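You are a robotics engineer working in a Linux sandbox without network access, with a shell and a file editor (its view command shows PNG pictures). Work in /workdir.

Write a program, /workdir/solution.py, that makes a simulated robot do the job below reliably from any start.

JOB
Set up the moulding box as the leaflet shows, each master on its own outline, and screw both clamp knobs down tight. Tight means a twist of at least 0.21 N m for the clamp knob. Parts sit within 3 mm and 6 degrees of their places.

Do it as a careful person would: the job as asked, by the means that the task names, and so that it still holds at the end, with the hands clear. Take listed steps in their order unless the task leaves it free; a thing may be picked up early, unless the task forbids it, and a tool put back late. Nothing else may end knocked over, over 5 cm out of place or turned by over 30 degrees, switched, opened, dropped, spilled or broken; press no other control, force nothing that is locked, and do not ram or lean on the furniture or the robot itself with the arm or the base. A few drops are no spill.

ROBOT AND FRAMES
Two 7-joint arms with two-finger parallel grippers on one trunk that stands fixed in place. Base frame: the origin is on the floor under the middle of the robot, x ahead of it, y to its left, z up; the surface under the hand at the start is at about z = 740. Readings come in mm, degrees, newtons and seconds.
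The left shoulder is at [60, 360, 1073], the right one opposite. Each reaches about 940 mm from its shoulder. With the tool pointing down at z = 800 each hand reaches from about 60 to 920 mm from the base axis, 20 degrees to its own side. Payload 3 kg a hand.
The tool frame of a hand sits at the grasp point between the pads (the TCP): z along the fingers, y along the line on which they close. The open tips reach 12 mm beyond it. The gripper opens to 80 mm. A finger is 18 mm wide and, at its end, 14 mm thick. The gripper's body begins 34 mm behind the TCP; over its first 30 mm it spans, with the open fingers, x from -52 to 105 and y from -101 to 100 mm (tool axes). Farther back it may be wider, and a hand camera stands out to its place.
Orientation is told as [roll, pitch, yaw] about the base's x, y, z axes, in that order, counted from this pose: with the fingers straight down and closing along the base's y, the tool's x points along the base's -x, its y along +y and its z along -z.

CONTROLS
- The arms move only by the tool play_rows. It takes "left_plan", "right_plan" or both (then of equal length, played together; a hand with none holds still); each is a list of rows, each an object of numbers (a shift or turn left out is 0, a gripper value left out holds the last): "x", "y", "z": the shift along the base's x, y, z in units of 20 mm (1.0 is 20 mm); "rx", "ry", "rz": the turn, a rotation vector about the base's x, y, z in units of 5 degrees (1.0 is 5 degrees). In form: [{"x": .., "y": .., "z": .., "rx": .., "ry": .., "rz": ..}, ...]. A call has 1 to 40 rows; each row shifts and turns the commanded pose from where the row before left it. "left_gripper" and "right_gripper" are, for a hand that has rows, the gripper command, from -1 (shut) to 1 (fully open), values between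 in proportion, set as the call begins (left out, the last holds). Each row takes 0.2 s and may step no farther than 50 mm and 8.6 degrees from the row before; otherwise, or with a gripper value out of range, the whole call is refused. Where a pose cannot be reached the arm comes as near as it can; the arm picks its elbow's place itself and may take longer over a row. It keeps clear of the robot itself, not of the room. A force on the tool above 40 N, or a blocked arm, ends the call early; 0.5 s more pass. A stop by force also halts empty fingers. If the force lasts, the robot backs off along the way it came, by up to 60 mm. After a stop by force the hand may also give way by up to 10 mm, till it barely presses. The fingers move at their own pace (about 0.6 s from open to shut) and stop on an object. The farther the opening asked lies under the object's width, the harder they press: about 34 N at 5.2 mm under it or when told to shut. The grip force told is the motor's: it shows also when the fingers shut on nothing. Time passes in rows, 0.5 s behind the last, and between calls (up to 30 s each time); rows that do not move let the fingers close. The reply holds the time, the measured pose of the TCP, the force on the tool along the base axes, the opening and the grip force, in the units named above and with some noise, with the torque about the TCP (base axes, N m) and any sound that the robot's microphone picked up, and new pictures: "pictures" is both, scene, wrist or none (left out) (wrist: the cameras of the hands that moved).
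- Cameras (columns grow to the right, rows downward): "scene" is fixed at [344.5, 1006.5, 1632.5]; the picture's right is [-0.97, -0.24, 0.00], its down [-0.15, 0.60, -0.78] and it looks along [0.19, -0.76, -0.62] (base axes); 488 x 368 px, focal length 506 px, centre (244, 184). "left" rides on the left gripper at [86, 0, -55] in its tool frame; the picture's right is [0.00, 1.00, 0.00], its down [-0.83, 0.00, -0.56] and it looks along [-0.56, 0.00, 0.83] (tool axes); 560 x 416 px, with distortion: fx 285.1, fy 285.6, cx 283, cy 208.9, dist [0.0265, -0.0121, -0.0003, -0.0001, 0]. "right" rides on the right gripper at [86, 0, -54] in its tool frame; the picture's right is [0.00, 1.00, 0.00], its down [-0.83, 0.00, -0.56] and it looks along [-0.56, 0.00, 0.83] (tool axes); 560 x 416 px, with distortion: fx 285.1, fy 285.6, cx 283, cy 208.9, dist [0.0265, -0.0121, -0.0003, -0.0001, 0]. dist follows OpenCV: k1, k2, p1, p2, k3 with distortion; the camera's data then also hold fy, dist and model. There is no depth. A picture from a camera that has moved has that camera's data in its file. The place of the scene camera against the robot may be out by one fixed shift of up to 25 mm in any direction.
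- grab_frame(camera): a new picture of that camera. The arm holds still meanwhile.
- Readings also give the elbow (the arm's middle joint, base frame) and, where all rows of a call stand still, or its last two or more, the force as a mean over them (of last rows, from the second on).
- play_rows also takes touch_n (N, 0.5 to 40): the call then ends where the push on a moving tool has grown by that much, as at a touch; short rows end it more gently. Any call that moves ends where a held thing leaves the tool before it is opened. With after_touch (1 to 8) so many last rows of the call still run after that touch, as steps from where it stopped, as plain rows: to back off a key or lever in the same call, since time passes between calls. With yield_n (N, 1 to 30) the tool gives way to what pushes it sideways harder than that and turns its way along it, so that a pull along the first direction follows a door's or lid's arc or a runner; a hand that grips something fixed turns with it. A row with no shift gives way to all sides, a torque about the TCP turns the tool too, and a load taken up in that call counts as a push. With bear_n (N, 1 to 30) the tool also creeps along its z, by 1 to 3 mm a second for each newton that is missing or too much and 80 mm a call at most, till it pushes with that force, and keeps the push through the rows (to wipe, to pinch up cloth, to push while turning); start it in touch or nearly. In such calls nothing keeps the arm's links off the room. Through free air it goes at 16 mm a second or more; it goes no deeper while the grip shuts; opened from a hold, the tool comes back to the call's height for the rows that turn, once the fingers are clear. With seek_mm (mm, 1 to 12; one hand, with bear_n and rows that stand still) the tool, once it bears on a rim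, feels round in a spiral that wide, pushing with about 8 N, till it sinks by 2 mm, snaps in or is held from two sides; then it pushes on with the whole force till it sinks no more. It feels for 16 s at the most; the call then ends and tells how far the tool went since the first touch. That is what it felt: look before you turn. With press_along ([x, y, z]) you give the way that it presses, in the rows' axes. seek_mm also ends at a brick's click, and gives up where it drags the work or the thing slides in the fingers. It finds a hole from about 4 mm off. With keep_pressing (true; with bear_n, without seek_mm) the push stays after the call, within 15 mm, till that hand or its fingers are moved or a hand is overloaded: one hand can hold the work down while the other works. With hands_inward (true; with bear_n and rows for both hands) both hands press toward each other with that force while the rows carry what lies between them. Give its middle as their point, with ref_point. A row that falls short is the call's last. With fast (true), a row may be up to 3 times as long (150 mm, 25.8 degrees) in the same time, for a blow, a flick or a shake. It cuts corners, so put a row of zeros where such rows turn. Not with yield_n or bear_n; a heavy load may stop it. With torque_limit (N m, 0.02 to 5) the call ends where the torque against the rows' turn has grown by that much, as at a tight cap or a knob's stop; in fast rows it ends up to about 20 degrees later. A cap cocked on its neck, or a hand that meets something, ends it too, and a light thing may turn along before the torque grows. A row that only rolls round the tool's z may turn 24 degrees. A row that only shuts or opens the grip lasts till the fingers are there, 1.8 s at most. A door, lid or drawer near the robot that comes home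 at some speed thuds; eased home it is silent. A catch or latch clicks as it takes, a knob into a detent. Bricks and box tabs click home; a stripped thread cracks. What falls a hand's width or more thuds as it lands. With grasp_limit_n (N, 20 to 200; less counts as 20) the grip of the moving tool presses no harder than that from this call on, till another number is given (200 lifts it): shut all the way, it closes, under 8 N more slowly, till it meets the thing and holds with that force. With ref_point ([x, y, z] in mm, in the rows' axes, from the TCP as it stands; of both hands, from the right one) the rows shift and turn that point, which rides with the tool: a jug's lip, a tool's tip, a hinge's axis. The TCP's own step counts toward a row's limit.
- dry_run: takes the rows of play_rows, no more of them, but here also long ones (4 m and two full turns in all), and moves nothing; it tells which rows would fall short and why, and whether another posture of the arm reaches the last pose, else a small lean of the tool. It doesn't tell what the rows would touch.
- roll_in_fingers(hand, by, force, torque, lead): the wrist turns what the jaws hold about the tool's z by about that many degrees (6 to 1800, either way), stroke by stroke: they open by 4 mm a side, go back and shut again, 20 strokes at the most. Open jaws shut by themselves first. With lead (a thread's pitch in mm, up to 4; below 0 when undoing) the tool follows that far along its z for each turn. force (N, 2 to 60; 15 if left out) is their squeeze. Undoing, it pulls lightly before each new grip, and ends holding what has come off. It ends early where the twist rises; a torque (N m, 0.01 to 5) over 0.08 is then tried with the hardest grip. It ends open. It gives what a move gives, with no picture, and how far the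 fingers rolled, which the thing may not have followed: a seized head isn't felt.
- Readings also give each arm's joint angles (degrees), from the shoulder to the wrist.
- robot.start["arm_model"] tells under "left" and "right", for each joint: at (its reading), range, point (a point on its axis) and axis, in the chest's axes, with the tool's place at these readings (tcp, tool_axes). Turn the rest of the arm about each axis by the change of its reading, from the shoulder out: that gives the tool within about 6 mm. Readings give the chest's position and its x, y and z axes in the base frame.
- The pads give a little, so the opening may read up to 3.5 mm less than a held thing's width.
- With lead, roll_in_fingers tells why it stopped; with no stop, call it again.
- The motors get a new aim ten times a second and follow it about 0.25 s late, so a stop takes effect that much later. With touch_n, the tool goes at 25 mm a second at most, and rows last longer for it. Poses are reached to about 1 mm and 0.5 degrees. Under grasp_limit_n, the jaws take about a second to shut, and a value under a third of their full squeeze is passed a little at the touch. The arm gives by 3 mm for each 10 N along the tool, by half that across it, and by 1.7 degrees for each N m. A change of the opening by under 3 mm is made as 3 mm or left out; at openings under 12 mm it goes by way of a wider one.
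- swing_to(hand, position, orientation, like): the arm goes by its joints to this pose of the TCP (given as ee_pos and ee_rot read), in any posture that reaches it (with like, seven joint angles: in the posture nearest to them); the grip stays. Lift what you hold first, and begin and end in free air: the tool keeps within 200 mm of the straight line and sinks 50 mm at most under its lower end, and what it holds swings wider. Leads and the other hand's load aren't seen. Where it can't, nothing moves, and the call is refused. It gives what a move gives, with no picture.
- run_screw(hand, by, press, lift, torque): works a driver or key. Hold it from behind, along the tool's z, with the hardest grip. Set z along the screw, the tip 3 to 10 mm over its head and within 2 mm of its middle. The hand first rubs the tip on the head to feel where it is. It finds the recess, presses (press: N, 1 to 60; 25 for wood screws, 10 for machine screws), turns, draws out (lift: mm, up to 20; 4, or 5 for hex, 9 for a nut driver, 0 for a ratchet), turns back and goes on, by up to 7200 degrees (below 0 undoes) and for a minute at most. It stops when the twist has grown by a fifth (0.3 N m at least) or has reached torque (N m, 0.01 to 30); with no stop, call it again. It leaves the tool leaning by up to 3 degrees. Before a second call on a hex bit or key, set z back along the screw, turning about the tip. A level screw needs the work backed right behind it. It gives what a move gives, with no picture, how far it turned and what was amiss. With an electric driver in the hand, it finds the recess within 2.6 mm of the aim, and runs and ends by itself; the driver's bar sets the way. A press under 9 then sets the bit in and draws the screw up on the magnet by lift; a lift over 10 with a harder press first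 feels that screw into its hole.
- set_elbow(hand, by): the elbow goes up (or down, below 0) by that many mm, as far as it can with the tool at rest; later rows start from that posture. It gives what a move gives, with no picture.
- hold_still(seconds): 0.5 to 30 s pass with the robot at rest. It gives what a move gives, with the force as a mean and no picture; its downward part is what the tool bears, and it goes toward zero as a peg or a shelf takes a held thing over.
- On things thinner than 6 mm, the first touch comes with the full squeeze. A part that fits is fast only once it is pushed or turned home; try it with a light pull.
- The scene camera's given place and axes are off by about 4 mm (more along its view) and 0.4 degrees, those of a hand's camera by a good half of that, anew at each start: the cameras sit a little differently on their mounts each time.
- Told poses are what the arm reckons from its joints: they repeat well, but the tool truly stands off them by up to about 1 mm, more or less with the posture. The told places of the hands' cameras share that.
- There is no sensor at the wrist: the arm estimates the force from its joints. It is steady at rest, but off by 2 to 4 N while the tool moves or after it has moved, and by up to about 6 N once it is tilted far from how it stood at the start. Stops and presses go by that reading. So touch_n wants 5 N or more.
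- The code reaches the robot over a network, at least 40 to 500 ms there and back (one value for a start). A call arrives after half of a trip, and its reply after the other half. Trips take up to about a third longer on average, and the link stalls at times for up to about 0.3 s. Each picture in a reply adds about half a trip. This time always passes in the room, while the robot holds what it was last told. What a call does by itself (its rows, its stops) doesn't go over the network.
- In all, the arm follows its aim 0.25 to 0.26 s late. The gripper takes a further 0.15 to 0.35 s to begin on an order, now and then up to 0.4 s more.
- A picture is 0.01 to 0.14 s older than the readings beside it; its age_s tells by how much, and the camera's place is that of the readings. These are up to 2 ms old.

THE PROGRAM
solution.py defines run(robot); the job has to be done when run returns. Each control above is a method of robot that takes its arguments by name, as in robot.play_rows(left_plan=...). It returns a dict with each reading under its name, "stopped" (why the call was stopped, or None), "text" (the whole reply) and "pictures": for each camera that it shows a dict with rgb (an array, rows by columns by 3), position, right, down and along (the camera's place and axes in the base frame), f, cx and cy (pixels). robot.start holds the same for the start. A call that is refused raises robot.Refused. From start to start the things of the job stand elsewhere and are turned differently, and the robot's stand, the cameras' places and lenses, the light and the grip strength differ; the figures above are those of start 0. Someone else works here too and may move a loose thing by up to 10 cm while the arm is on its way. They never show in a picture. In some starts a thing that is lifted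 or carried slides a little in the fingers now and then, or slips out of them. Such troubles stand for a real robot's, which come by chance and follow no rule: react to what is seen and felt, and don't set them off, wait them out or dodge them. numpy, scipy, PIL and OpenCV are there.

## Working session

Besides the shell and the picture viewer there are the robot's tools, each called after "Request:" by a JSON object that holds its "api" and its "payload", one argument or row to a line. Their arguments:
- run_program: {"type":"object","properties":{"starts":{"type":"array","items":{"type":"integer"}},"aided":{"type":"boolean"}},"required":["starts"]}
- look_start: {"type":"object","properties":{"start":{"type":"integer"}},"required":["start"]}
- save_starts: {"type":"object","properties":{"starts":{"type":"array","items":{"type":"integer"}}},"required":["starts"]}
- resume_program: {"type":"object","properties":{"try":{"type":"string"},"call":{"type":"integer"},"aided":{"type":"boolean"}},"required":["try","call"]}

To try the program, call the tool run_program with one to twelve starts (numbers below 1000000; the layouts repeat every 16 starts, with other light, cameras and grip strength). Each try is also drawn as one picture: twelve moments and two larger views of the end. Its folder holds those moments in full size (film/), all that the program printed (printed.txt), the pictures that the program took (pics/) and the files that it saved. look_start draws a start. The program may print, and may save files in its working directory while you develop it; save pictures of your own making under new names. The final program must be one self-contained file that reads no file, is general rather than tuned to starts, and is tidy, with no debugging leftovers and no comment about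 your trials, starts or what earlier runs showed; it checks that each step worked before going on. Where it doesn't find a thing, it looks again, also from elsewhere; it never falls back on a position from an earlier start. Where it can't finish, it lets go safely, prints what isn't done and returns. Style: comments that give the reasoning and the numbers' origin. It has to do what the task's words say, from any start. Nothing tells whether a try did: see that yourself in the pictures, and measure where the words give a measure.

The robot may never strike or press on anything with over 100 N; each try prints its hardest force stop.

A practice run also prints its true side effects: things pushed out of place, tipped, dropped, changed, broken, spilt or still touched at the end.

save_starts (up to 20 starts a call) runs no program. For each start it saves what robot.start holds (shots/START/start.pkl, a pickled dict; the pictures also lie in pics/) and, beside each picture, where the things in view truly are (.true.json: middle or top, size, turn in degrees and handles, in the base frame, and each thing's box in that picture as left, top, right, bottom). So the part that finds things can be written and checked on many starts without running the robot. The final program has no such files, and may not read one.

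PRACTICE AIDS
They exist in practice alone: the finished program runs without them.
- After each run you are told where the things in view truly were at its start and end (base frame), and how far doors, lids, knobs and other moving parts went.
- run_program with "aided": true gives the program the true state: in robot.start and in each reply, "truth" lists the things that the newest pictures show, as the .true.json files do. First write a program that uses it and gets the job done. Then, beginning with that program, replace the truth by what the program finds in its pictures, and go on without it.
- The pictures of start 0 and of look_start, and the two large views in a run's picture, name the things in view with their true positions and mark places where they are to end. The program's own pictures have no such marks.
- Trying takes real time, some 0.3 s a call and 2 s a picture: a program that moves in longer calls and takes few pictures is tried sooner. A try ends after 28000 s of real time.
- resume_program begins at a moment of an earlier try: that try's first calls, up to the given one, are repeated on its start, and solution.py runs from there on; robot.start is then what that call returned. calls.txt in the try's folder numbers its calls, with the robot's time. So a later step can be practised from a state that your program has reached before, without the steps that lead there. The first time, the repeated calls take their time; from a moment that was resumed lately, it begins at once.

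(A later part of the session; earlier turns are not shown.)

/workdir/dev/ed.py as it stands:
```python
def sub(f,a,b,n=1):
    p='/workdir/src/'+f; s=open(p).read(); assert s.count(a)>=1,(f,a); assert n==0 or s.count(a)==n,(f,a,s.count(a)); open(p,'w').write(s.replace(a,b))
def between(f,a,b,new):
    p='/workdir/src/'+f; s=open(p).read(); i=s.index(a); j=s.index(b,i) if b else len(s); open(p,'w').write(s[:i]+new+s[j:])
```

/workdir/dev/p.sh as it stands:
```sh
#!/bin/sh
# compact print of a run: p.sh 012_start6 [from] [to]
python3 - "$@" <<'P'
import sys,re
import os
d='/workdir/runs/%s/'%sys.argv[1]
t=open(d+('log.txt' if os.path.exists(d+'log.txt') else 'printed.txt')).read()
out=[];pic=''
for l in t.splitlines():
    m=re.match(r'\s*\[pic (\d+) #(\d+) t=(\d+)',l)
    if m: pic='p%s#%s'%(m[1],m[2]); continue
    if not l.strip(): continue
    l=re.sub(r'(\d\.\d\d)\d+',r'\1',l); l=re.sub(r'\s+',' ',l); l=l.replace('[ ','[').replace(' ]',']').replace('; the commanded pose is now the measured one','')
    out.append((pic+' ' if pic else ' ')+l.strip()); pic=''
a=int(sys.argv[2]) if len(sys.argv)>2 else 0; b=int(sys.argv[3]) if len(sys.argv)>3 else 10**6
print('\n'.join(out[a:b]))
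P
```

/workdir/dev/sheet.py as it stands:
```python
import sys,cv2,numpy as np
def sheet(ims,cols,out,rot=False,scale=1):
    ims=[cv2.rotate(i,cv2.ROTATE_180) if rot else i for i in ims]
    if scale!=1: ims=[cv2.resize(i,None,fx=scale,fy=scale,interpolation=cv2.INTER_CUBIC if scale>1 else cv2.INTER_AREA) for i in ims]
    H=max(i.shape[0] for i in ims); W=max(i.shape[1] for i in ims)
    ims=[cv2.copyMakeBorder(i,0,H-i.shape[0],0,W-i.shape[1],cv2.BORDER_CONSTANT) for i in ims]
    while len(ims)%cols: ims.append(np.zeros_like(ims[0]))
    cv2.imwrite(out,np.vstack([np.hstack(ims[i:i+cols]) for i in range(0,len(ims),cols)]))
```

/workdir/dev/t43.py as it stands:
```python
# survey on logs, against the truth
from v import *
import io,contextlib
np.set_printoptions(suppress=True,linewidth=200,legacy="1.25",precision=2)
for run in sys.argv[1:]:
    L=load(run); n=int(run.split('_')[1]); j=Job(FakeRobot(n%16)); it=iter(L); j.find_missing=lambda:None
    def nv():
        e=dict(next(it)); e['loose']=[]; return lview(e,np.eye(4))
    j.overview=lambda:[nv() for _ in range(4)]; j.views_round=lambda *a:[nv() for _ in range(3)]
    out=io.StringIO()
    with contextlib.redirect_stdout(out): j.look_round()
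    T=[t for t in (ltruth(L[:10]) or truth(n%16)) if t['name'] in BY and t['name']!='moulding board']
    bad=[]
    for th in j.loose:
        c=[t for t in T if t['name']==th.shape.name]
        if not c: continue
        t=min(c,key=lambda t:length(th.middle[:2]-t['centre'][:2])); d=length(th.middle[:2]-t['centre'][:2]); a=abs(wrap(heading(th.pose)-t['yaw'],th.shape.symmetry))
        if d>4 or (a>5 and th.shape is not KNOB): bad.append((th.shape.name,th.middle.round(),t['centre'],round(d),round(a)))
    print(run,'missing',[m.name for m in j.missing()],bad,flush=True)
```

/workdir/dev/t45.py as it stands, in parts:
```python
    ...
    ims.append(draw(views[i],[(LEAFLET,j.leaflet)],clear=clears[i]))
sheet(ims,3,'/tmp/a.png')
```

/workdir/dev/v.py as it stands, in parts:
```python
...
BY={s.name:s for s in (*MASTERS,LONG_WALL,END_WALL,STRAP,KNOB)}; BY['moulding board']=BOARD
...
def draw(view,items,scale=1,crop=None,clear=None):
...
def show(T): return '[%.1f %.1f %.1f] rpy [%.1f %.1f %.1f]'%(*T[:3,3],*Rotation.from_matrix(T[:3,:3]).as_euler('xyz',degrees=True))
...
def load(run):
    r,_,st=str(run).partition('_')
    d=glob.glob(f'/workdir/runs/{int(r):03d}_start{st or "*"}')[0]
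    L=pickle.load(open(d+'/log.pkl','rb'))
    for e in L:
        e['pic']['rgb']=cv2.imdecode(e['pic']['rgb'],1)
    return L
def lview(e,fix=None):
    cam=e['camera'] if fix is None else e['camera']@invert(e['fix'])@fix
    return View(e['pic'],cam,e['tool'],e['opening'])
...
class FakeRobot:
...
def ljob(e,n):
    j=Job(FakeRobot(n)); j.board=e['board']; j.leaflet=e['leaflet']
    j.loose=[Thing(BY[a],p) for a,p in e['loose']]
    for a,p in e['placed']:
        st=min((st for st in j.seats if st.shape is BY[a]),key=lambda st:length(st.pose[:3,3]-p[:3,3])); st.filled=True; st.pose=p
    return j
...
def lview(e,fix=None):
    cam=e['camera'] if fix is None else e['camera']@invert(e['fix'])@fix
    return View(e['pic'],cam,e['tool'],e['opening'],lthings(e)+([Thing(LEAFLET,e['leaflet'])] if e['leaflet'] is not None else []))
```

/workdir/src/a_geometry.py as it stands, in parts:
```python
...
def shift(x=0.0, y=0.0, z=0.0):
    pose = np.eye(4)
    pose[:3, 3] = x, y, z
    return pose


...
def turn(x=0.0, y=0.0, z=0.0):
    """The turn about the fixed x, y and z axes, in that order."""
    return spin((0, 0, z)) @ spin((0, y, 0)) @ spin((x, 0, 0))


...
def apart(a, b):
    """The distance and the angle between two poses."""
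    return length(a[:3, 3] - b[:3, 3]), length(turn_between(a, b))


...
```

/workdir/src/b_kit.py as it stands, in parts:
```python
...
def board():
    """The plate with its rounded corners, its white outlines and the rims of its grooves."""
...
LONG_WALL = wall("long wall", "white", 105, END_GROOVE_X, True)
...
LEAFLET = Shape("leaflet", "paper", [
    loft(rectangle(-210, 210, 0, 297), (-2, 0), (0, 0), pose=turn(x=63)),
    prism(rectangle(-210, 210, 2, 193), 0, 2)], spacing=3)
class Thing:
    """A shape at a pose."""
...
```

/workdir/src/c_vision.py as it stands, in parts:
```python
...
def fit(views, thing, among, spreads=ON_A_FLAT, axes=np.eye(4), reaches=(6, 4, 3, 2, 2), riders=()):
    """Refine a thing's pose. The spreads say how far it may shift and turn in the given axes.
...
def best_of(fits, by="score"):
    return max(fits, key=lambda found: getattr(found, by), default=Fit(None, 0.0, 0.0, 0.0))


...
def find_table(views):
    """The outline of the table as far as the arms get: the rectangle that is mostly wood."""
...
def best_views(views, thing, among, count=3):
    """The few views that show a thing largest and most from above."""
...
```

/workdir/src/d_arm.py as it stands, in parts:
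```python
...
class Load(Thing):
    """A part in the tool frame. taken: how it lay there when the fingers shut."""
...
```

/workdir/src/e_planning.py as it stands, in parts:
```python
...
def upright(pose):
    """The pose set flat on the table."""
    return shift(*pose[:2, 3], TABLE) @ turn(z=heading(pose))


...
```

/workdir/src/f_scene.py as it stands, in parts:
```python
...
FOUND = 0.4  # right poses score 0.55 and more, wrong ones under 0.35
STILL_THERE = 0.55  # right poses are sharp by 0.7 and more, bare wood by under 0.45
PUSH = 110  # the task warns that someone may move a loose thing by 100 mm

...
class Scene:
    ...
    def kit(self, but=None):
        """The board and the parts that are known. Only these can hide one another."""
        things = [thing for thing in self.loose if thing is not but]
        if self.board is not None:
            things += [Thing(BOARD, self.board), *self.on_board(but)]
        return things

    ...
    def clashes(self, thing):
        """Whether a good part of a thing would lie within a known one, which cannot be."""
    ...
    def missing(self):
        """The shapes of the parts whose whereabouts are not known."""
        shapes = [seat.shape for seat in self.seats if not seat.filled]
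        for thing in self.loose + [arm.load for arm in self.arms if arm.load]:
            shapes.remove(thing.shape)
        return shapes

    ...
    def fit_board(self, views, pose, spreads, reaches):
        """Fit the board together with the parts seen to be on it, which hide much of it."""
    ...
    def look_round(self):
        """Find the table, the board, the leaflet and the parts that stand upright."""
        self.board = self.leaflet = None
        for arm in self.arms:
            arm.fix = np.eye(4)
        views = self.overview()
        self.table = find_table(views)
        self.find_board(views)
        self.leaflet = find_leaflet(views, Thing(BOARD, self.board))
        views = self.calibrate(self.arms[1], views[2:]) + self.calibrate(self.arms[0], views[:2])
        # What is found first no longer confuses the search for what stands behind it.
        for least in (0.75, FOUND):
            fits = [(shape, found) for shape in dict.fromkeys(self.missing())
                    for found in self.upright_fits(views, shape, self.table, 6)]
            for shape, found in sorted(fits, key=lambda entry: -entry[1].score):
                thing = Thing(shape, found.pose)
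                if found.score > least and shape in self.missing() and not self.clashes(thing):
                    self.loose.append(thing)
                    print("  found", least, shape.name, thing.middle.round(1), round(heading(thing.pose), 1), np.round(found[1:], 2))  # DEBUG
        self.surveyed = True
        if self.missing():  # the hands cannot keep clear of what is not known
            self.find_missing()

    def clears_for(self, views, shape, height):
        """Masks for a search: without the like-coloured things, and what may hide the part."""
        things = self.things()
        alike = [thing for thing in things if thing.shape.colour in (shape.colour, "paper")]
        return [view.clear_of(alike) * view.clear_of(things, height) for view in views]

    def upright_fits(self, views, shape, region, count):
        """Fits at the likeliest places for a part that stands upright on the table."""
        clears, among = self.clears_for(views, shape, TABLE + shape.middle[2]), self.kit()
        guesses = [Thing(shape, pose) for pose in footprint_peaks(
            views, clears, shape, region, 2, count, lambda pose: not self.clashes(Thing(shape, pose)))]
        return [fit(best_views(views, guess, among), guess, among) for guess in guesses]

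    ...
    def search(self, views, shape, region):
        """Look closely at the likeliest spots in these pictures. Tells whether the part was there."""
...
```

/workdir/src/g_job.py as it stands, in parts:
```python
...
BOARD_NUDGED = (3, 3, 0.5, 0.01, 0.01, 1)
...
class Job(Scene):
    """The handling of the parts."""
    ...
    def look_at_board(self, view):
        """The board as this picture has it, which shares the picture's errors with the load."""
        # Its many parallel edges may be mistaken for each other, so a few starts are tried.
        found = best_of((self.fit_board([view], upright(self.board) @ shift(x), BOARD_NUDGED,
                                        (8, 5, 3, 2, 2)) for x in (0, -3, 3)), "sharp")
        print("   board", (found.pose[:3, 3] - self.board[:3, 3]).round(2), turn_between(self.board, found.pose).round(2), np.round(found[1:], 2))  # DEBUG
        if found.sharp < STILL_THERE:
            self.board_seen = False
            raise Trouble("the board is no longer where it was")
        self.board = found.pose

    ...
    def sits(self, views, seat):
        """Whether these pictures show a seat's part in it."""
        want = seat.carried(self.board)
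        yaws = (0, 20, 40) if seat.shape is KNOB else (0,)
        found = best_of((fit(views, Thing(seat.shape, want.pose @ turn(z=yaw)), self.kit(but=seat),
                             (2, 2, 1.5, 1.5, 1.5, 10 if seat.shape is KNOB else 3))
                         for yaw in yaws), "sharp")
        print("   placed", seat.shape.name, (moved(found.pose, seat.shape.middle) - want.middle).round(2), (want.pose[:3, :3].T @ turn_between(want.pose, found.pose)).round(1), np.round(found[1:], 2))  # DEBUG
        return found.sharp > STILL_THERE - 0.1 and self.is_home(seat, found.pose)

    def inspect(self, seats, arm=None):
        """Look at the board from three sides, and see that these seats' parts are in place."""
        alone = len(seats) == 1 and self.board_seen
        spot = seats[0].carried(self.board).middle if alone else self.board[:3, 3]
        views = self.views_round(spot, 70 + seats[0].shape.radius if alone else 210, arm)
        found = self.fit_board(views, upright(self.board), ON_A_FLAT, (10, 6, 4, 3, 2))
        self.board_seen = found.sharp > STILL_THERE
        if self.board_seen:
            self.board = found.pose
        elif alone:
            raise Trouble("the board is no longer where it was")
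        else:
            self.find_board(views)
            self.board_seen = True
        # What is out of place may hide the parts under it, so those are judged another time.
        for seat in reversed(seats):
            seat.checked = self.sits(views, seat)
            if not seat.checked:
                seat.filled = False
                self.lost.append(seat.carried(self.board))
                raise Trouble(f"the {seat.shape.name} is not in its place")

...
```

```bash
cd /workdir; sed -i "s#open(d+'/printed.txt')#open(d+('/log.txt' if os.path.exists(d+'/log.txt') else '/printed.txt'))#; 1a import os" dev/t33.py dev/t36.py dev/t37.py; grep -h "RUB" runs/016_*/log.txt | cut -c1-190 | head -70; grep -h -A1 "roll_in_fingers" runs/016_start236/replies.txt | cut -c1-900 | head -8
```

```text
   RUB 0 [-2.71 -0.44 -0.04] high -0.1 stopped in row 5 (left hand): it sank and bears again, or is held from two sides; the commanded pose is now the measured one
   RUB 0 [-1.61 -0.38 -0.19] high -0.3 stopped in row 5 (right hand): it sank and bears again, or is held from two sides; the commanded pose is now the measured one
   RUB 0 [ 0.51  0.96 -0.31] high -0.4 stopped in row 5 (left hand): it sank and bears again, or is held from two sides; the commanded pose is now the measured one
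   RUB 0 [-2.35 -0.04 -0.32] high -0.2 stopped in row 5 (right hand): it sank and bears again, or is held from two sides; the commanded pose is now the measured one
   RUB 0 [-1.13 -3.04 -0.92] high -0.5 stopped in row 5 (right hand): it sank and bears again, or is held from two sides; the commanded pose is now the measured one
   RUB 0 [-0.42 -1.15 -0.26] high -0.2 stopped in row 5 (right hand): it sank and bears again, or is held from two sides; the commanded pose is now the measured one
   RUB 0 [-1.24 -2.47 -0.7 ] high -0.3 stopped in row 5 (right hand): it sank and bears again, or is held from two sides; the commanded pose is now the measured one
   RUB 0 [ 0.38 -1.52 -1.81] high -0.9 stopped in row 5 (right hand): it sank and bears again, or is held from two sides; the commanded pose is now the measured one
   RUB 0 [-3.16  0.03  0.28] high 1.0 stopped in row 5 (left hand): it sank and bears again, or is held from two sides; the commanded pose is now the measured one
   RUB 3.5 [-3.66  0.03 -0.12] high 0.6 None
   RUB 0 [-0.48 -1.12  0.53] high -0.5 stopped in row 5 (right hand): it sank and bears again, or is held from two sides; the commanded pose is now the measured one
   RUB 0 [ 0.78  1.31 -0.13] high -0.7 stopped in row 5 (left hand): it sank and bears again, or is held from two sides; the commanded pose is now the measured one
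   RUB 0 [-1.75 -0.3   2.32] high -0.4 stopped in row 5 (right hand): it sank and bears again, or is held from two sides; the commanded pose is now the measured one
   RUB 0 [-0.   -0.58  0.13] high 0.8 stopped in row 5 (left hand): the force on the tool passed its limit at 40 N (the readings are from after the stop); the commanded pose is now the measu
   RUB 0 [ 0.69 -1.1  -0.47] high 0.0 stopped in row 5 (left hand): it sank and bears again, or is held from two sides; the commanded pose is now the measured one
   RUB 0 [-0.62  1.05  0.33] high 0.0 stopped in row 5 (right hand): it sank and bears again, or is held from two sides; the commanded pose is now the measured one
   RUB 0 [-0.03 -2.06  0.19] high -0.2 stopped in row 5 (right hand): it sank and bears again, or is held from two sides; the commanded pose is now the measured one
   RUB 0 [-0.81 -1.6  -0.85] high -0.8 stopped in row 5 (right hand): it sank and bears again, or is held from two sides; the commanded pose is now the measured one
   RUB 0 [-3.24 -1.36  0.66] high -0.7 stopped in row 5 (left hand): it sank and bears again, or is held from two sides; the commanded pose is now the measured one
   RUB 0 [-3.58 -0.11 -0.03] high -0.3 stopped in row 5 (left hand): it sank and bears again, or is held from two sides; the commanded pose is now the measured one
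   RUB 0 [-0.55  0.77  0.57] high -0.2 stopped in row 5 (left hand): it sank and bears again, or is held from two sides; the commanded pose is now the measured one
   RUB 0 [-0.98  1.17  0.05] high -0.2 stopped in row 5 (left hand): it sank and bears again, or is held from two sides; the commanded pose is now the measured one
   RUB 0 [-1.64 -0.22 -0.82] high -0.7 stopped in row 5 (left hand): it sank and bears again, or is held from two sides; the commanded pose is now the measured one
   RUB 0 [ 0.9  -1.77  0.05] high -0.0 stopped in row 5 (right hand): it sank and bears again, or is held from two sides; the commanded pose is now the measured one
   RUB 0 [1.85 1.16 1.15] high 0.1 stopped in row 5 (left hand): it sank and bears again, or is held from two sides; the commanded pose is now the measured one
   RUB 0 [-7.82  1.77 -1.04] high -1.1 None
   RUB 0 [-1.55  1.64 -0.45] high -0.4 stopped in row 5 (left hand): it sank and bears again, or is held from two sides; the commanded pose is now the measured one
   RUB 0 [-1.33 -1.37  0.16] high -0.2 stopped in row 5 (right hand): it sank and bears again, or is held from two sides; the commanded pose is now the measured one
#224 roll_in_fingers {'hand': 'right', 'force': 20, 'torque': 0.3, 'by': 1800, 'lead': 1.25}
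    t: 512.5 | right_ee_pos: [637.3, -30.5, 827.7] | right_ee_rot: [0.6, 0.6, -92.4] | right_ft_force: [0.2, -0.4, 0.2] | right_mean force: [-0.02, -0.47, 0.29] | right_ft_torque: [-0.05, 0.04, 0.04] | right_width: 48.4 | right_grasp_force: 0.1 | right_joint angles: [43.0, 39.4, -14.6, 100.6, 14.3, 40.9, 113.3] | fingers rolled: 1070.0 | strokes: 7
#225 roll_in_fingers {'hand': 'right', 'force': 20, 'torque': 0.3, 'by': 1800, 'lead': 1.25}
    t: 578.5 | right_ee_pos: [637.6, -29.9, 825.6] | right_ee_rot: [0.6, 0.5, -92.7] | right_ft_force: [2.1, -0.2, 1.9] | right_mean force: [1.83, -0.42, 1.75] | right_ft_torque: [-0.17, 0.23, 0.36] | right_width: 48.4 | right_grasp_force: 0.1 | right_joint angles: [43.0, 39.7, -14.5, 100.4, 14.3, 40.9, 113.7] | fingers rolled: 900.0 | strokes: 6
#226 roll_in_fingers {'hand': 'right', 'force': 20, 'torque': 0.3, 'by': 910.0, 'lead': 1.25}
    t: 616.0 | right_ee_pos: [637.2, -30.4, 824.1] | right_ee_rot: [-0.5, -0.6, 105.3] | right_ft_force: [-0.1, 0.4, 2.0] | right_mean force: [-0.23, 0.38, 2.05] | right_ft_torque: [-0.32, -0.05, -0.04] | right_width: 48.7 | right_grasp_force: 0.1 | right_joint angles: [8.9, 41.5, 22.9, 100.0, -21.8, 42.3, -62.5] | fingers rolled: 209.0 | strokes: 4 | stopped: the twist at the wrist rose to the torque asked for
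--
#269 roll_in_fingers {'hand': 'left', 'force': 20, 'torque': 0.3, 'by': 1800, 'lead': 1.25}
```

```bash
cd /workdir; cat > dev/ev.py <<'E'
# natural events per run: ev.py 016 017
import sys,glob,os,re
import numpy as np
for r in sys.argv[1:]:
  for d in sorted(glob.glob(f'/workdir/runs/{r}_*'),key=lambda d:int(d.split('start')[1])):
    f=d+('/log.txt' if os.path.exists(d+'/log.txt') else '/printed.txt')
    if not os.path.exists(f): continue
    ev=[];firm=None;part=None
    for l in open(f):
        nums=lambda s:[float(x) for x in re.findall(r'-?\d+\.?\d*(?:e-?\d+)?',s)]
        br=[nums(x) for x in re.findall(r'\[([^\]]*)\]',l)] if not l.strip().startswith('[pic') else []
        if l.startswith('take'):
            part=' '.join(l.split()[1:3])
            if np.linalg.norm(br[0])>8 or np.linalg.norm(br[1])>8: ev.append(f'MOVED {part} {np.linalg.norm(br[0]):.0f}mm {np.linalg.norm(br[1]):.0f}deg')
        elif l.strip().startswith('firm'): firm=br[2][0]
        elif l.strip().startswith('slid') and br[2][0]>=firm+.12: ev.append(f'slid {part}')
        elif l.startswith('Trouble'): ev.append(l.strip()[9:-1])
        elif 'SABOTAGE' in l: ev.append('SAB')
        elif l.strip().startswith('guess') and not any('guess' in e or 'slipped' in e or 'longer' in e for e in ev): ev.append('guess '+' '.join(l.split()[1:3]))
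        elif l.startswith('Not done'): ev.append('NOT DONE')
        elif l.strip().startswith('set down'): ev.append('set down')
    out=[]
    for e in ev:
        if out and out[-1][0]==e: out[-1][1]+=1
        else: out.append([e,1])
    print(os.path.basename(d),'; '.join(e+(f' x{n}' if n>1 else '') for e,n in out)[:330])
E
python3 dev/ev.py 013 014 015 016
```

```text
013_start96 guess long wall; the long wall is not to be found; the clamp strap slipped out of the fingers; set down x2
013_start97 MOVED heart master 69mm 0deg; slid long wall x2
013_start98 the board is not to be seen x2; MOVED frog master 79mm 3deg; the long wall slipped out of the fingers
013_start99 
013_start100 set down; the board is no longer where it was; slid end wall; the board is no longer where it was; set down; the end wall does not go in; set down; the board is no longer where it was; set down; the board is no longer where it was; set down; the board is no longer where it was; set down; the board is no longer where it was; set 
013_start101 the long wall slipped out of the fingers; no hand can get at the long wall x3; NOT DONE x7
013_start102 the board is not to be seen x16; NOT DONE x11
013_start103 the long wall slipped out of the fingers; no hand can get at the clamp knob x3; NOT DONE
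013_start104 
013_start106 no hand can get at the butterfly master; guess butterfly master; no hand can get at the frog master; no hand can get at the heart master; NOT DONE x11
013_start109 
013_start111 set down; the long wall slipped out of the fingers
014_start208 MOVED butterfly master 50mm 0deg; SAB; the long wall slipped out of the fingers x2; set down; the long wall is no longer where it was x5; no hand can get at the long wall; NOT DONE x7
014_start209 the long wall slipped out of the fingers; SAB; the end wall slipped out of the fingers; set down x2
014_start210 slid butterfly master; the butterfly master sits askew in the fingers; there is no place for the butterfly master x15; NOT DONE x11
014_start211 SAB; the end wall slipped out of the fingers; set down x2; slid end wall; the board is no longer where it was; slid end wall; set down; NOT DONE x5
014_start212 SAB; the frog master slipped out of the fingers; set down; the frog master slipped out of the fingers; SAB; the heart master slipped out of the fingers; set down; the heart master slipped out of the fingers; the butterfly master is no longer where it was; the fingers met something at the frog master; the fingers did not close on
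014_start213 MOVED butterfly master 93mm 4deg; SAB; the long wall slipped out of the fingers; the end wall slipped out of the fingers x2; SAB; the clamp strap slipped out of the fingers x2; set down
014_start214 MOVED butterfly master 54mm 4deg; SAB; the clamp knob slipped out of the fingers; set down x2
014_start215 SAB; the butterfly master slipped out of the fingers; SAB; the heart master slipped out of the fingers; the fingers met something at the butterfly master; set down; the fingers met something at the butterfly master; the fingers did not close on the butterfly master as they should x3; the fingers met something at the butterfly ma
014_start217 set down; slid long wall
014_start218 the fingers did not close on the butterfly master as they should; guess butterfly master; set down x2
014_start219 set down x2
014_start220 set down
015_start224 MOVED frog master 66mm 13deg; SAB; the long wall slipped out of the fingers; set down x4; the board is no longer where it was
015_start225 
015_start226 
015_start227 SAB; the end wall slipped out of the fingers
015_start228 the board is no longer where it was; slid butterfly master; set down x2
015_start229 MOVED frog master 98mm 19deg; SAB; the long wall slipped out of the fingers; set down x2
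015_start230 the clamp strap slipped out of the fingers; set down x2
015_start231 SAB; the butterfly master slipped out of the fingers; SAB; the heart master slipped out of the fingers; set down x2; the butterfly master is not to be found x3; NOT DONE x9
015_start232 MOVED butterfly master 87mm 7deg; SAB; the clamp strap slipped out of the fingers; the left hand did not get where it was sent; set down; SAB; the clamp knob slipped out of the fingers; the clamp knob is not to be found x3; NOT DONE
015_start233 guess long wall; the long wall is not to be found x3; NOT DONE x7
015_start234 set down x2
015_start235 MOVED frog master 62mm 3deg; set down; slid long wall; set down
016_start236 slid long wall; set down
016_start237 
016_start238 slid clamp strap; set down
016_start239 set down
016_start240 the long wall slipped out of the fingers; set down x2; slid long wall; set down x2
016_start241 
016_start242 
016_start243 
016_start244 set down
016_start245 guess long wall
016_start246 set down
016_start247 
```

```bash
cd /workdir; dev/p.sh 016_start245 0 26; echo; dev/p.sh 015_start228 | grep -B8 -A14 "no longer"
```

```text
p3#10 find board [735.9 47.1 740.] 88.1 [0.73 0.57 4472.1]
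p6#19 calibrate right [1.26 -1.24 -0.14 -0.2 1.04 0.86 -0.1 -0.06 -0.25] [0.88 0.71 11089.2]
 calibrate right [1.16 -1.36 -0.14 -0.01 0.99 0.82 -0.11 -0.08 -0.25] [0.78 0.6 11162.04]
p9#30 calibrate left [0.3 -0.75 -0.02 0.54 0.83 -2.74 -0.16 0.03 -0.2] [0.88 0.7 10649.56]
 calibrate left [0.26 -0.79 -0.04 0.99 1.21 -2.95 -0.09 -0.05 -0.22] [0.77 0.59 10723.47]
 found 0.75 clamp strap [589.7 -123.4 745.] 46.0 [0.97 0.97 701.45]
 found 0.75 clamp strap [577.9 -23.8 745.] 150.8 [0.96 0.95 999.98]
 found 0.75 clamp knob [650.2 -309.2 748.5] -3.2 [0.92 0.92 292.72]
 found 0.75 end wall [556. 386.3 762.] 65.1 [0.93 0.89 491.56]
 found 0.75 butterfly master [848.1 -201.8 749.3] 114.8 [0.87 0.87 179.43]
 found 0.75 heart master [551.1 -210.5 749.2] -33.9 [0.85 0.85 176.75]
 found 0.75 clamp knob [548.9 74.9 748.5] 15.4 [0.92 0.84 746.1]
 found 0.75 end wall [635.8 349.6 762.] 90.5 [0.94 0.81 738.34]
 found 0.75 long wall [690.1 427.6 762.] 102.0 [0.9 0.79 580.36]
 found 0.75 frog master [566.2 -296.6 748.9] 19.4 [0.78 0.78 172.66]
p16#51 guess long wall [799. 407. 762.] tilt 0 [0.95 0.8 586.]
 guess long wall [737. 25. 780.] tilt 150 [0.45 0.33 2035.43]
p19#60 [798.9 407. 762.] tilt 0 [0.95 0.82 1729.78] 0.82
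 [798.9 407. 762.] tilt 0 [0.95 0.82 1729.78] 0.82
 [798.9 407. 762.] tilt 0 [0.95 0.82 1728.57] 0.82
 examined long wall [798.9 407. 762.] tilt 0 53 [0.95 0.82 1728.57] support 0.0
p20#65 take frog master right cost 6.5 lean 0 [0.4 1.2 0.] [-0. -0. 4.5] [0.81 0.81 353.61]
 width 31.9 for 32.7 32.0 [0.4 -0.5 -1.]
p21#71 firm [0.4 0.3 -1.] [0. -0.3 1.6] [0.74 0.74 219.27] 31.9
 slid [0.4 0.4 -1.] [-0. -0.4 1.5] [0.75 0.75 221.45] 31.9
 board [-0.96 0.54 0.56] [-0. -0. 0.01] [0.93 0.73 1840.51]

p14#53 take butterfly master right cost 14.1 lean 10 [0.9 1.4 0.] [0. -0. -0.3] [0.74 0.74 380.63]
 width 42.2 for 42.7 32.9 [0.7 -0.4 -1.]
p15#59 firm [0.3 0.5 -0.9] [0.1 -0.3 -0.9] [0.8 0.8 287.63] 42.2
 slid [1.5 0.5 -1.9] [0.1 0.7 -1.1] [0.8 0.8 293.95] 42.2
 board [1.29 -0.02 -0.32] [0. -0. -0.37] [0.7 0.62 3361.44]
p16#62 firm [-0. 0.4 -0.9] [0.1 0.1 -0.7] [0.8 0.8 293.25] 42.2
 slid [0.7 0.4 -1.4] [0. 1.1 -0.8] [0.81 0.81 291.53] 42.2
 board [-0.41 -0.1 0.3] [-0. 0. 0.15] [0.52 0.49 2998.03]
 Trouble: the board is no longer where it was.
p20#71 firm [-2.6 0.5 0.7] [-0. 1.2 -2.1] [0.63 0.63 288.98] 42.2
 slid [-0.8 0.5 -0.7] [-0.2 4.2 -2.8] [0.77 0.77 285.15] 42.2
 set down butterfly master [630.8 -141.6 750.] low 0.7 tilt 0
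p23#86 placed frog master [0.86 -0.39 -0.23] [0.6 -1. -0.5] [0.92 0.92 927.81]
p24#89 take butterfly master left cost 8.9 lean 0 [-0.3 -1.4 0.] [0. -0. 1.2] [0.86 0.86 387.14]
 width 43.7 for 44.2 33.0 [0.2 -0.5 -1.2]
p25#95 firm [-0.3 0. 0.3] [-0.1 0. 0.5] [0.84 0.84 322.27] 43.7
 slid [-0.6 -0. 0.5] [-0.6 -0.7 -0.3] [0.85 0.84 345.75] 43.7
 board [0.37 0.35 0.7] [0. 0.01 0.07] [0.82 0.71 3683.17]
p26#98 firm [-0.4 0.1 0.4] [-0.4 0.2 -0.2] [0.84 0.84 336.42] 43.7
 slid [-0.4 0.1 0.4] [-0.7 0.5 -0.3] [0.85 0.85 338.97] 43.7
 board [-0.39 -0.02 -0.15] [0. -0. -0.01] [0.73 0.63 3093.49]
 stopped [-0.05 -0.38 -0.92] high 0.0
p27#104 board [0.3 -0.34 0.23] [-0. 0. 0.03] [0.78 0.66 3431.63]
```

```bash
cd /workdir/dev; export OMP_NUM_THREADS=1; cat ../runs/01[56]_*/log.txt ../runs/015_*/printed.txt 2>/dev/null | grep "^   board" | python3 -c "
import sys,re,numpy as np
a=np.array([[float(x) for x in re.findall(r'\[([^\]]*)\]',l)[2].split()] for l in sys.stdin]); print(len(a),np.percentile(a[:,0],[0,.5,1,2,5,25,50]),np.percentile(a[:,1],[0,.5,1,2,5,25,50]))"
cat > t46.py <<'E'
# board fit when the board is not where it is thought to be
from v import *
rng=np.random.default_rng(0); out=[]
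for run in ('16_236','16_239','15_228','16_245'):
    L=load(run); n=int(run.split('_')[1])%16
    for e in [e for e in L if e['by']=='lower_into'][::2]:
        j=ljob(e,n); v=lview(e)
        for s in j.seats: s.checked=s.filled
        if e['load']: [a for a in j.arms if a.hand==e['hand']][0].load=Load(BY[e['load'][0]],e['load'][1])
        a=rng.uniform(0,6.28); d=rng.choice([6,10,20,50]); true=j.board
        j.board=shift(d*np.cos(a),d*np.sin(a))@j.board@turn(z=rng.normal(0,d/10))
        f=best_of((j.fit_board([v], upright(j.board) @ shift(x), BOARD_NUDGED,(8, 5, 3, 2, 2)) for x in (0, -3, 3)), "sharp")
        out.append((d,apart(f.pose,true)[0],f.sharp,f.score))
out=np.array(out); np.set_printoptions(suppress=True,precision=2,linewidth=200)
w=out[out[:,1]>2.5]; print(len(out),len(w)); print(w[np.argsort(-w[:,2])][:10])
E
python3 t46.py
python3 - <<'E'
from v import *
np.set_printoptions(suppress=True,linewidth=200,legacy="1.25",precision=2)
L=load('16_245'); j=ljob(L[10],5)
views=[lview(L[i]) for i in range(10)]
j.table=find_table(views[:4])
for f in j.upright_fits(views,LONG_WALL,j.table,6): print(show(f.pose),np.round(f[1:],2))
th=Thing(LONG_WALL,shift(798.9,407,740)@turn(z=53))
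bv=best_views(views,th,j.kit()); print([views.index(b) for b in bv])
for i in range(10):
    f=fit([views[i]],th,j.kit()); print(i,show(f.pose),np.round(f[1:],2))
E
```

```text
786 [0.32  0.61  0.65  0.677 0.72  0.81  0.86 ] [0.23   0.5085 0.53   0.567  0.6    0.67   0.73  ]
45 26
[[ 6.    2.85  0.89  0.82]
 [20.   16.6   0.39  0.24]
 [10.    5.01  0.39  0.33]
 [10.   11.2   0.36  0.21]
 [10.   10.47  0.34  0.2 ]
 [10.   12.14  0.32  0.18]
 [20.   17.65  0.31  0.18]
 [20.   19.57  0.31  0.21]
 [20.   19.17  0.31  0.2 ]
 [20.   15.14  0.31  0.16]]
[796.8 406.5 740.0] rpy [0.0 0.0 53.0] [  0.94   0.48 573.32]
[541.8 -356.0 740.0] rpy [0.0 -0.0 -0.2] [  0.49   0.04 486.75]
[744.2 -121.8 740.0] rpy [-0.0 0.0 138.8] [   0.23    0.03 1561.29]
[736.3 -114.9 740.0] rpy [-0.0 0.0 132.2] [   0.23    0.03 1371.46]
[780.7 -148.4 740.0] rpy [-0.0 -0.0 116.3] [  0.24   0.07 830.56]
[790.0 -143.0 740.0] rpy [-0.0 -0.0 122.3] [  0.33   0.01 904.54]
[0]
0 [796.8 406.5 740.0] rpy [0.0 0.0 53.0] [  0.94   0.49 575.53]
1 [793.5 405.5 740.0] rpy [-0.0 0.0 52.6] [  0.89   0.28 490.32]
2 [798.9 407.0 740.0] rpy [0.0 0.0 53.0] [ 0.  0. 20.]
3 [798.9 407.0 740.0] rpy [0.0 0.0 53.0] [ 0.  0. 20.]
4 [798.9 407.0 740.0] rpy [0.0 0.0 53.0] [ 0.  0. 20.]
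5 [798.9 407.9 740.0] rpy [-0.0 0.0 52.9] [  0.86   0.86 161.48]
6 [799.9 405.3 740.0] rpy [0.0 0.0 52.9] [  0.93   0.88 419.14]
7 [798.9 407.0 740.0] rpy [0.0 0.0 53.0] [ 0.  0. 20.]
8 [798.9 407.0 740.0] rpy [0.0 0.0 53.0] [ 0.  0. 20.]
9 [798.1 398.6 740.0] rpy [0.0 0.0 53.1] [  0.78   0.53 138.51]
```

```bash
cd /workdir; python3 - <<'E'
import glob,re,os
for d in sorted(glob.glob('runs/01[0-6]_*')):
    if not os.path.exists(d+'/replies.txt'): continue
    L=open(d+'/replies.txt').read().splitlines()
    last=None
    for i,l in enumerate(L):
        if re.search(r"_gripper': -1.0",l): last=i; 
        if 'left the tool' in l:
            p=lambda s:[float(x) for x in re.search(r'ee_pos: \[([^\]]*)\]',s)[1].split(',')]
            t=lambda s:float(re.search(r't: ([\d.]+)',s)[1])
            print(d[5:],L[i-1][:50],'moved',[round(a-b) for a,b in zip(p(l),p(L[last+1]))],'dt %.1f'%(t(l)-t(L[last+1])),re.search(r'stopped in row \d+',l)[0] if 'stopped in row' in l else '')
E
```

```text
010_start6 #65 play_rows {'left_plan': 27} moved [68, 62, 66] dt 4.7 stopped in row 10
010_start6 #225 play_rows {'left_plan': 4} moved [1, 2, 28] dt 1.7 stopped in row 4
012_start10 #116 play_rows {'left_plan': 3} moved [0, 0, 30] dt 1.6 stopped in row 3
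012_start10 #286 play_rows {'left_plan': 13} moved [-1, -32, 62] dt 2.7 stopped in row 4
013_start101 #98 play_rows {'left_plan': 18} moved [0, 0, 109] dt 2.9 stopped in row 4
013_start103 #95 play_rows {'left_plan': 17} moved [0, 0, 110] dt 2.4 stopped in row 4
013_start111 #112 play_rows {'left_plan': 15} moved [-2, -18, 71] dt 3.8 stopped in row 4
013_start96 #255 play_rows {'right_plan': 3} moved [0, 1, 30] dt 1.1 stopped in row 3
013_start98 #131 play_rows {'left_plan': 18} moved [0, -4, 110] dt 2.7 stopped in row 5
014_start208 #127 play_rows {'left_plan': 3} moved [0, 0, 30] dt 1.3 stopped in row 3
014_start209 #112 play_rows {'left_plan': 3} moved [0, 0, 29] dt 1.4 stopped in row 3
014_start212 #79 play_rows {'left_plan': 9} moved [150, 11, 91] dt 4.7 stopped in row 8
014_start212 #158 play_rows {'left_plan': 18} moved [17, 36, 63] dt 2.9 stopped in row 4
014_start213 #171 play_rows {'left_plan': 17} moved [25, -72, 103] dt 3.9 stopped in row 8
014_start213 #214 play_rows {'left_plan': 3} moved [0, 0, 31] dt 1.7 stopped in row 3
014_start213 #285 play_rows {'left_plan': 3} moved [0, 0, 30] dt 1.5 stopped in row 3
015_start230 #168 play_rows {'left_plan': 11} moved [112, 135, 100] dt 3.9 stopped in row 9
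016_start240 #95 play_rows {'left_plan': 18} moved [0, 0, 110] dt 2.5 stopped in row 4
```

```bash
cd /workdir/dev; python3 - <<'E'
from ed import *
sub('f_scene.py','''PUSH = 110''','''STILL_ON_BOARD = 0.46  # on the dark board edges are fainter: 0.5 and more against under 0.4
PUSH = 110''')
sub('g_job.py','''        if found.sharp < STILL_THERE:
            self.board_seen = False''','''        if found.sharp < STILL_ON_BOARD:
            self.board_seen = False''')
sub('g_job.py','found.sharp > STILL_THERE - 0.1 and','found.sharp > STILL_ON_BOARD and')
sub('g_job.py','self.board_seen = found.sharp > STILL_THERE','self.board_seen = found.sharp > STILL_ON_BOARD')
sub('f_scene.py','''        for least in (0.75, FOUND):
''','''        # Then sharp edges alone will do too: a white wall may take on the table's colour.
        for score, sharp in ((0.75, 1), (FOUND, 0.85)):
''')
sub('f_scene.py','''                if found.score > least and shape in self.missing() and not self.clashes(thing):
''','''                if ((found.score > score or found.sharp > sharp) and shape in self.missing()
                        and not self.clashes(thing)):
''')
sub('f_scene.py','print("  found", least,','print("  found", score,')
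E
cd ..; ./build.sh dev/tail.py; cd dev; export OMP_NUM_THREADS=1; (python3 t43.py 16_245 16_236 16_237 16_238 16_239 16_240 13_96 &  python3 t43.py 16_241 16_242 16_243 16_244 16_246 16_247 15_233; wait)
```

```text
16_241 missing [] []
16_245 missing ['long wall'] []
16_242 missing [] []
16_236 missing [] []
16_243 missing [] []
16_237 missing [] []
16_244 missing [] []
16_238 missing [] []
16_246 missing [] []
16_239 missing [] []
16_247 missing [] []
16_240 missing [] []
15_233 missing [] []
13_96 missing [] []
```

```bash
cd /workdir/dev; export OMP_NUM_THREADS=1; python3 - <<'E'
from v import *
import io,contextlib
np.set_printoptions(suppress=True,linewidth=200,legacy="1.25",precision=2)
run='16_245'
L=load(run); n=245; j=Job(FakeRobot(n%16)); it=iter(L); j.find_missing=lambda:None
def nv():
    e=dict(next(it)); e['loose']=[]; return lview(e,np.eye(4))
j.overview=lambda:[nv() for _ in range(4)]; j.views_round=lambda *a:[nv() for _ in range(3)]
pl=j.upright_fits
def uf(views,shape,*a):
    r=pl(views,shape,*a)
    if shape is LONG_WALL:
        global V; V=views
        for f in r: print('   ',show(f.pose),np.round(f[1:],2))
        th=Thing(LONG_WALL,shift(798.9,407,740)@turn(z=53)); print(j.clashes(th),[views.index(b) for b in best_views(views,th,j.kit())], show(j.leaflet))
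    return r
j.upright_fits=uf
j.look_round()
ims=[]
cl=j.clears_for(V,LONG_WALL,762)
for i in (8,9,2):
    ims.append(draw(V[i],[(LEAFLET,j.leaflet)],clear=cl[i]))
for i in (8,9,2):
    ims.append(cv2.cvtColor((V[i].colours['white']*255).astype(np.uint8),cv2.COLOR_GRAY2BGR))
sheet(ims,3,'/tmp/a.png')
E
```

```text
  find board [735.9  47.1 740. ] 88.1 [   0.73    0.57 4472.1 ]
  calibrate right [ 1.26 -1.24 -0.14 -0.2   1.04  0.86 -0.1  -0.06 -0.25] [    0.88     0.71 11089.2 ]
  calibrate right [ 1.16 -1.36 -0.14 -0.01  0.99  0.82 -0.11 -0.08 -0.25] [    0.78     0.6  11162.04]
  calibrate left [ 0.3  -0.75 -0.02  0.54  0.83 -2.74 -0.16  0.03 -0.2 ] [    0.88     0.7  10649.56]
  calibrate left [ 0.26 -0.79 -0.04  0.99  1.21 -2.95 -0.09 -0.05 -0.22] [    0.77     0.59 10723.47]
    [690.1 427.6 740.0] rpy [-0.0 -0.0 102.0] [  0.9    0.79 580.36]
    [695.0 405.1 740.0] rpy [-0.0 -0.0 102.0] [  0.7    0.46 580.35]
    [793.2 399.4 740.0] rpy [0.0 0.0 53.2] [  0.77   0.33 605.04]
    [543.9 -356.8 740.0] rpy [0.0 0.0 -0.1] [  0.49   0.04 490.53]
    [745.4 -125.8 740.0] rpy [-0.0 -0.0 139.5] [   0.22    0.03 1573.55]
    [738.2 -115.4 740.0] rpy [-0.0 -0.0 132.9] [   0.22    0.03 1372.68]
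    [684.9 -133.5 740.0] rpy [-0.0 0.0 99.0] [  0.23   0.04 825.15]
False [8] [909.2 37.7 740.0] rpy [-0.0 -0.0 -89.6]
  found 0.75 clamp strap [ 589.7 -123.4  745. ] 46.0 [  0.97   0.97 701.45]
  found 0.75 clamp strap [577.9 -23.8 745. ] 150.8 [  0.96   0.95 999.98]
  found 0.75 clamp knob [ 650.2 -309.2  748.5] -3.2 [  0.92   0.92 292.72]
  found 0.75 end wall [556.  386.3 762. ] 65.1 [  0.93   0.89 491.56]
  found 0.75 butterfly master [ 848.1 -201.8  749.3] 114.8 [  0.87   0.87 179.43]
  found 0.75 heart master [ 551.1 -210.5  749.2] -33.9 [  0.85   0.85 176.75]
  found 0.75 clamp knob [548.9  74.9 748.5] 15.4 [  0.92   0.84 746.1 ]
  found 0.75 end wall [635.8 349.6 762. ] 90.5 [  0.94   0.81 738.34]
  found 0.75 long wall [690.1 427.6 762. ] 102.0 [  0.9    0.79 580.36]
  found 0.75 frog master [ 566.2 -296.6  748.9] 19.4 [  0.78   0.78 172.66]
    [793.4 399.6 740.0] rpy [0.0 0.0 53.2] [  0.8    0.35 569.78]
    [543.9 -356.8 740.0] rpy [0.0 0.0 -0.1] [  0.49   0.04 490.53]
    [746.4 -125.2 740.0] rpy [-0.0 0.0 140.4] [   0.21    0.03 1534.03]
    [738.2 -115.4 740.0] rpy [-0.0 -0.0 132.9] [   0.22    0.03 1372.68]
    [684.9 -133.5 740.0] rpy [-0.0 0.0 99.0] [  0.23   0.04 825.15]
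    [774.4 -140.5 740.0] rpy [0.0 -0.0 114.6] [  0.28   0.02 975.68]
    [785.4 -134.4 740.0] rpy [-0.0 -0.0 121.8] [  0.33   0.01 936.45]
False [8] [909.2 37.7 740.0] rpy [-0.0 -0.0 -89.6]
```

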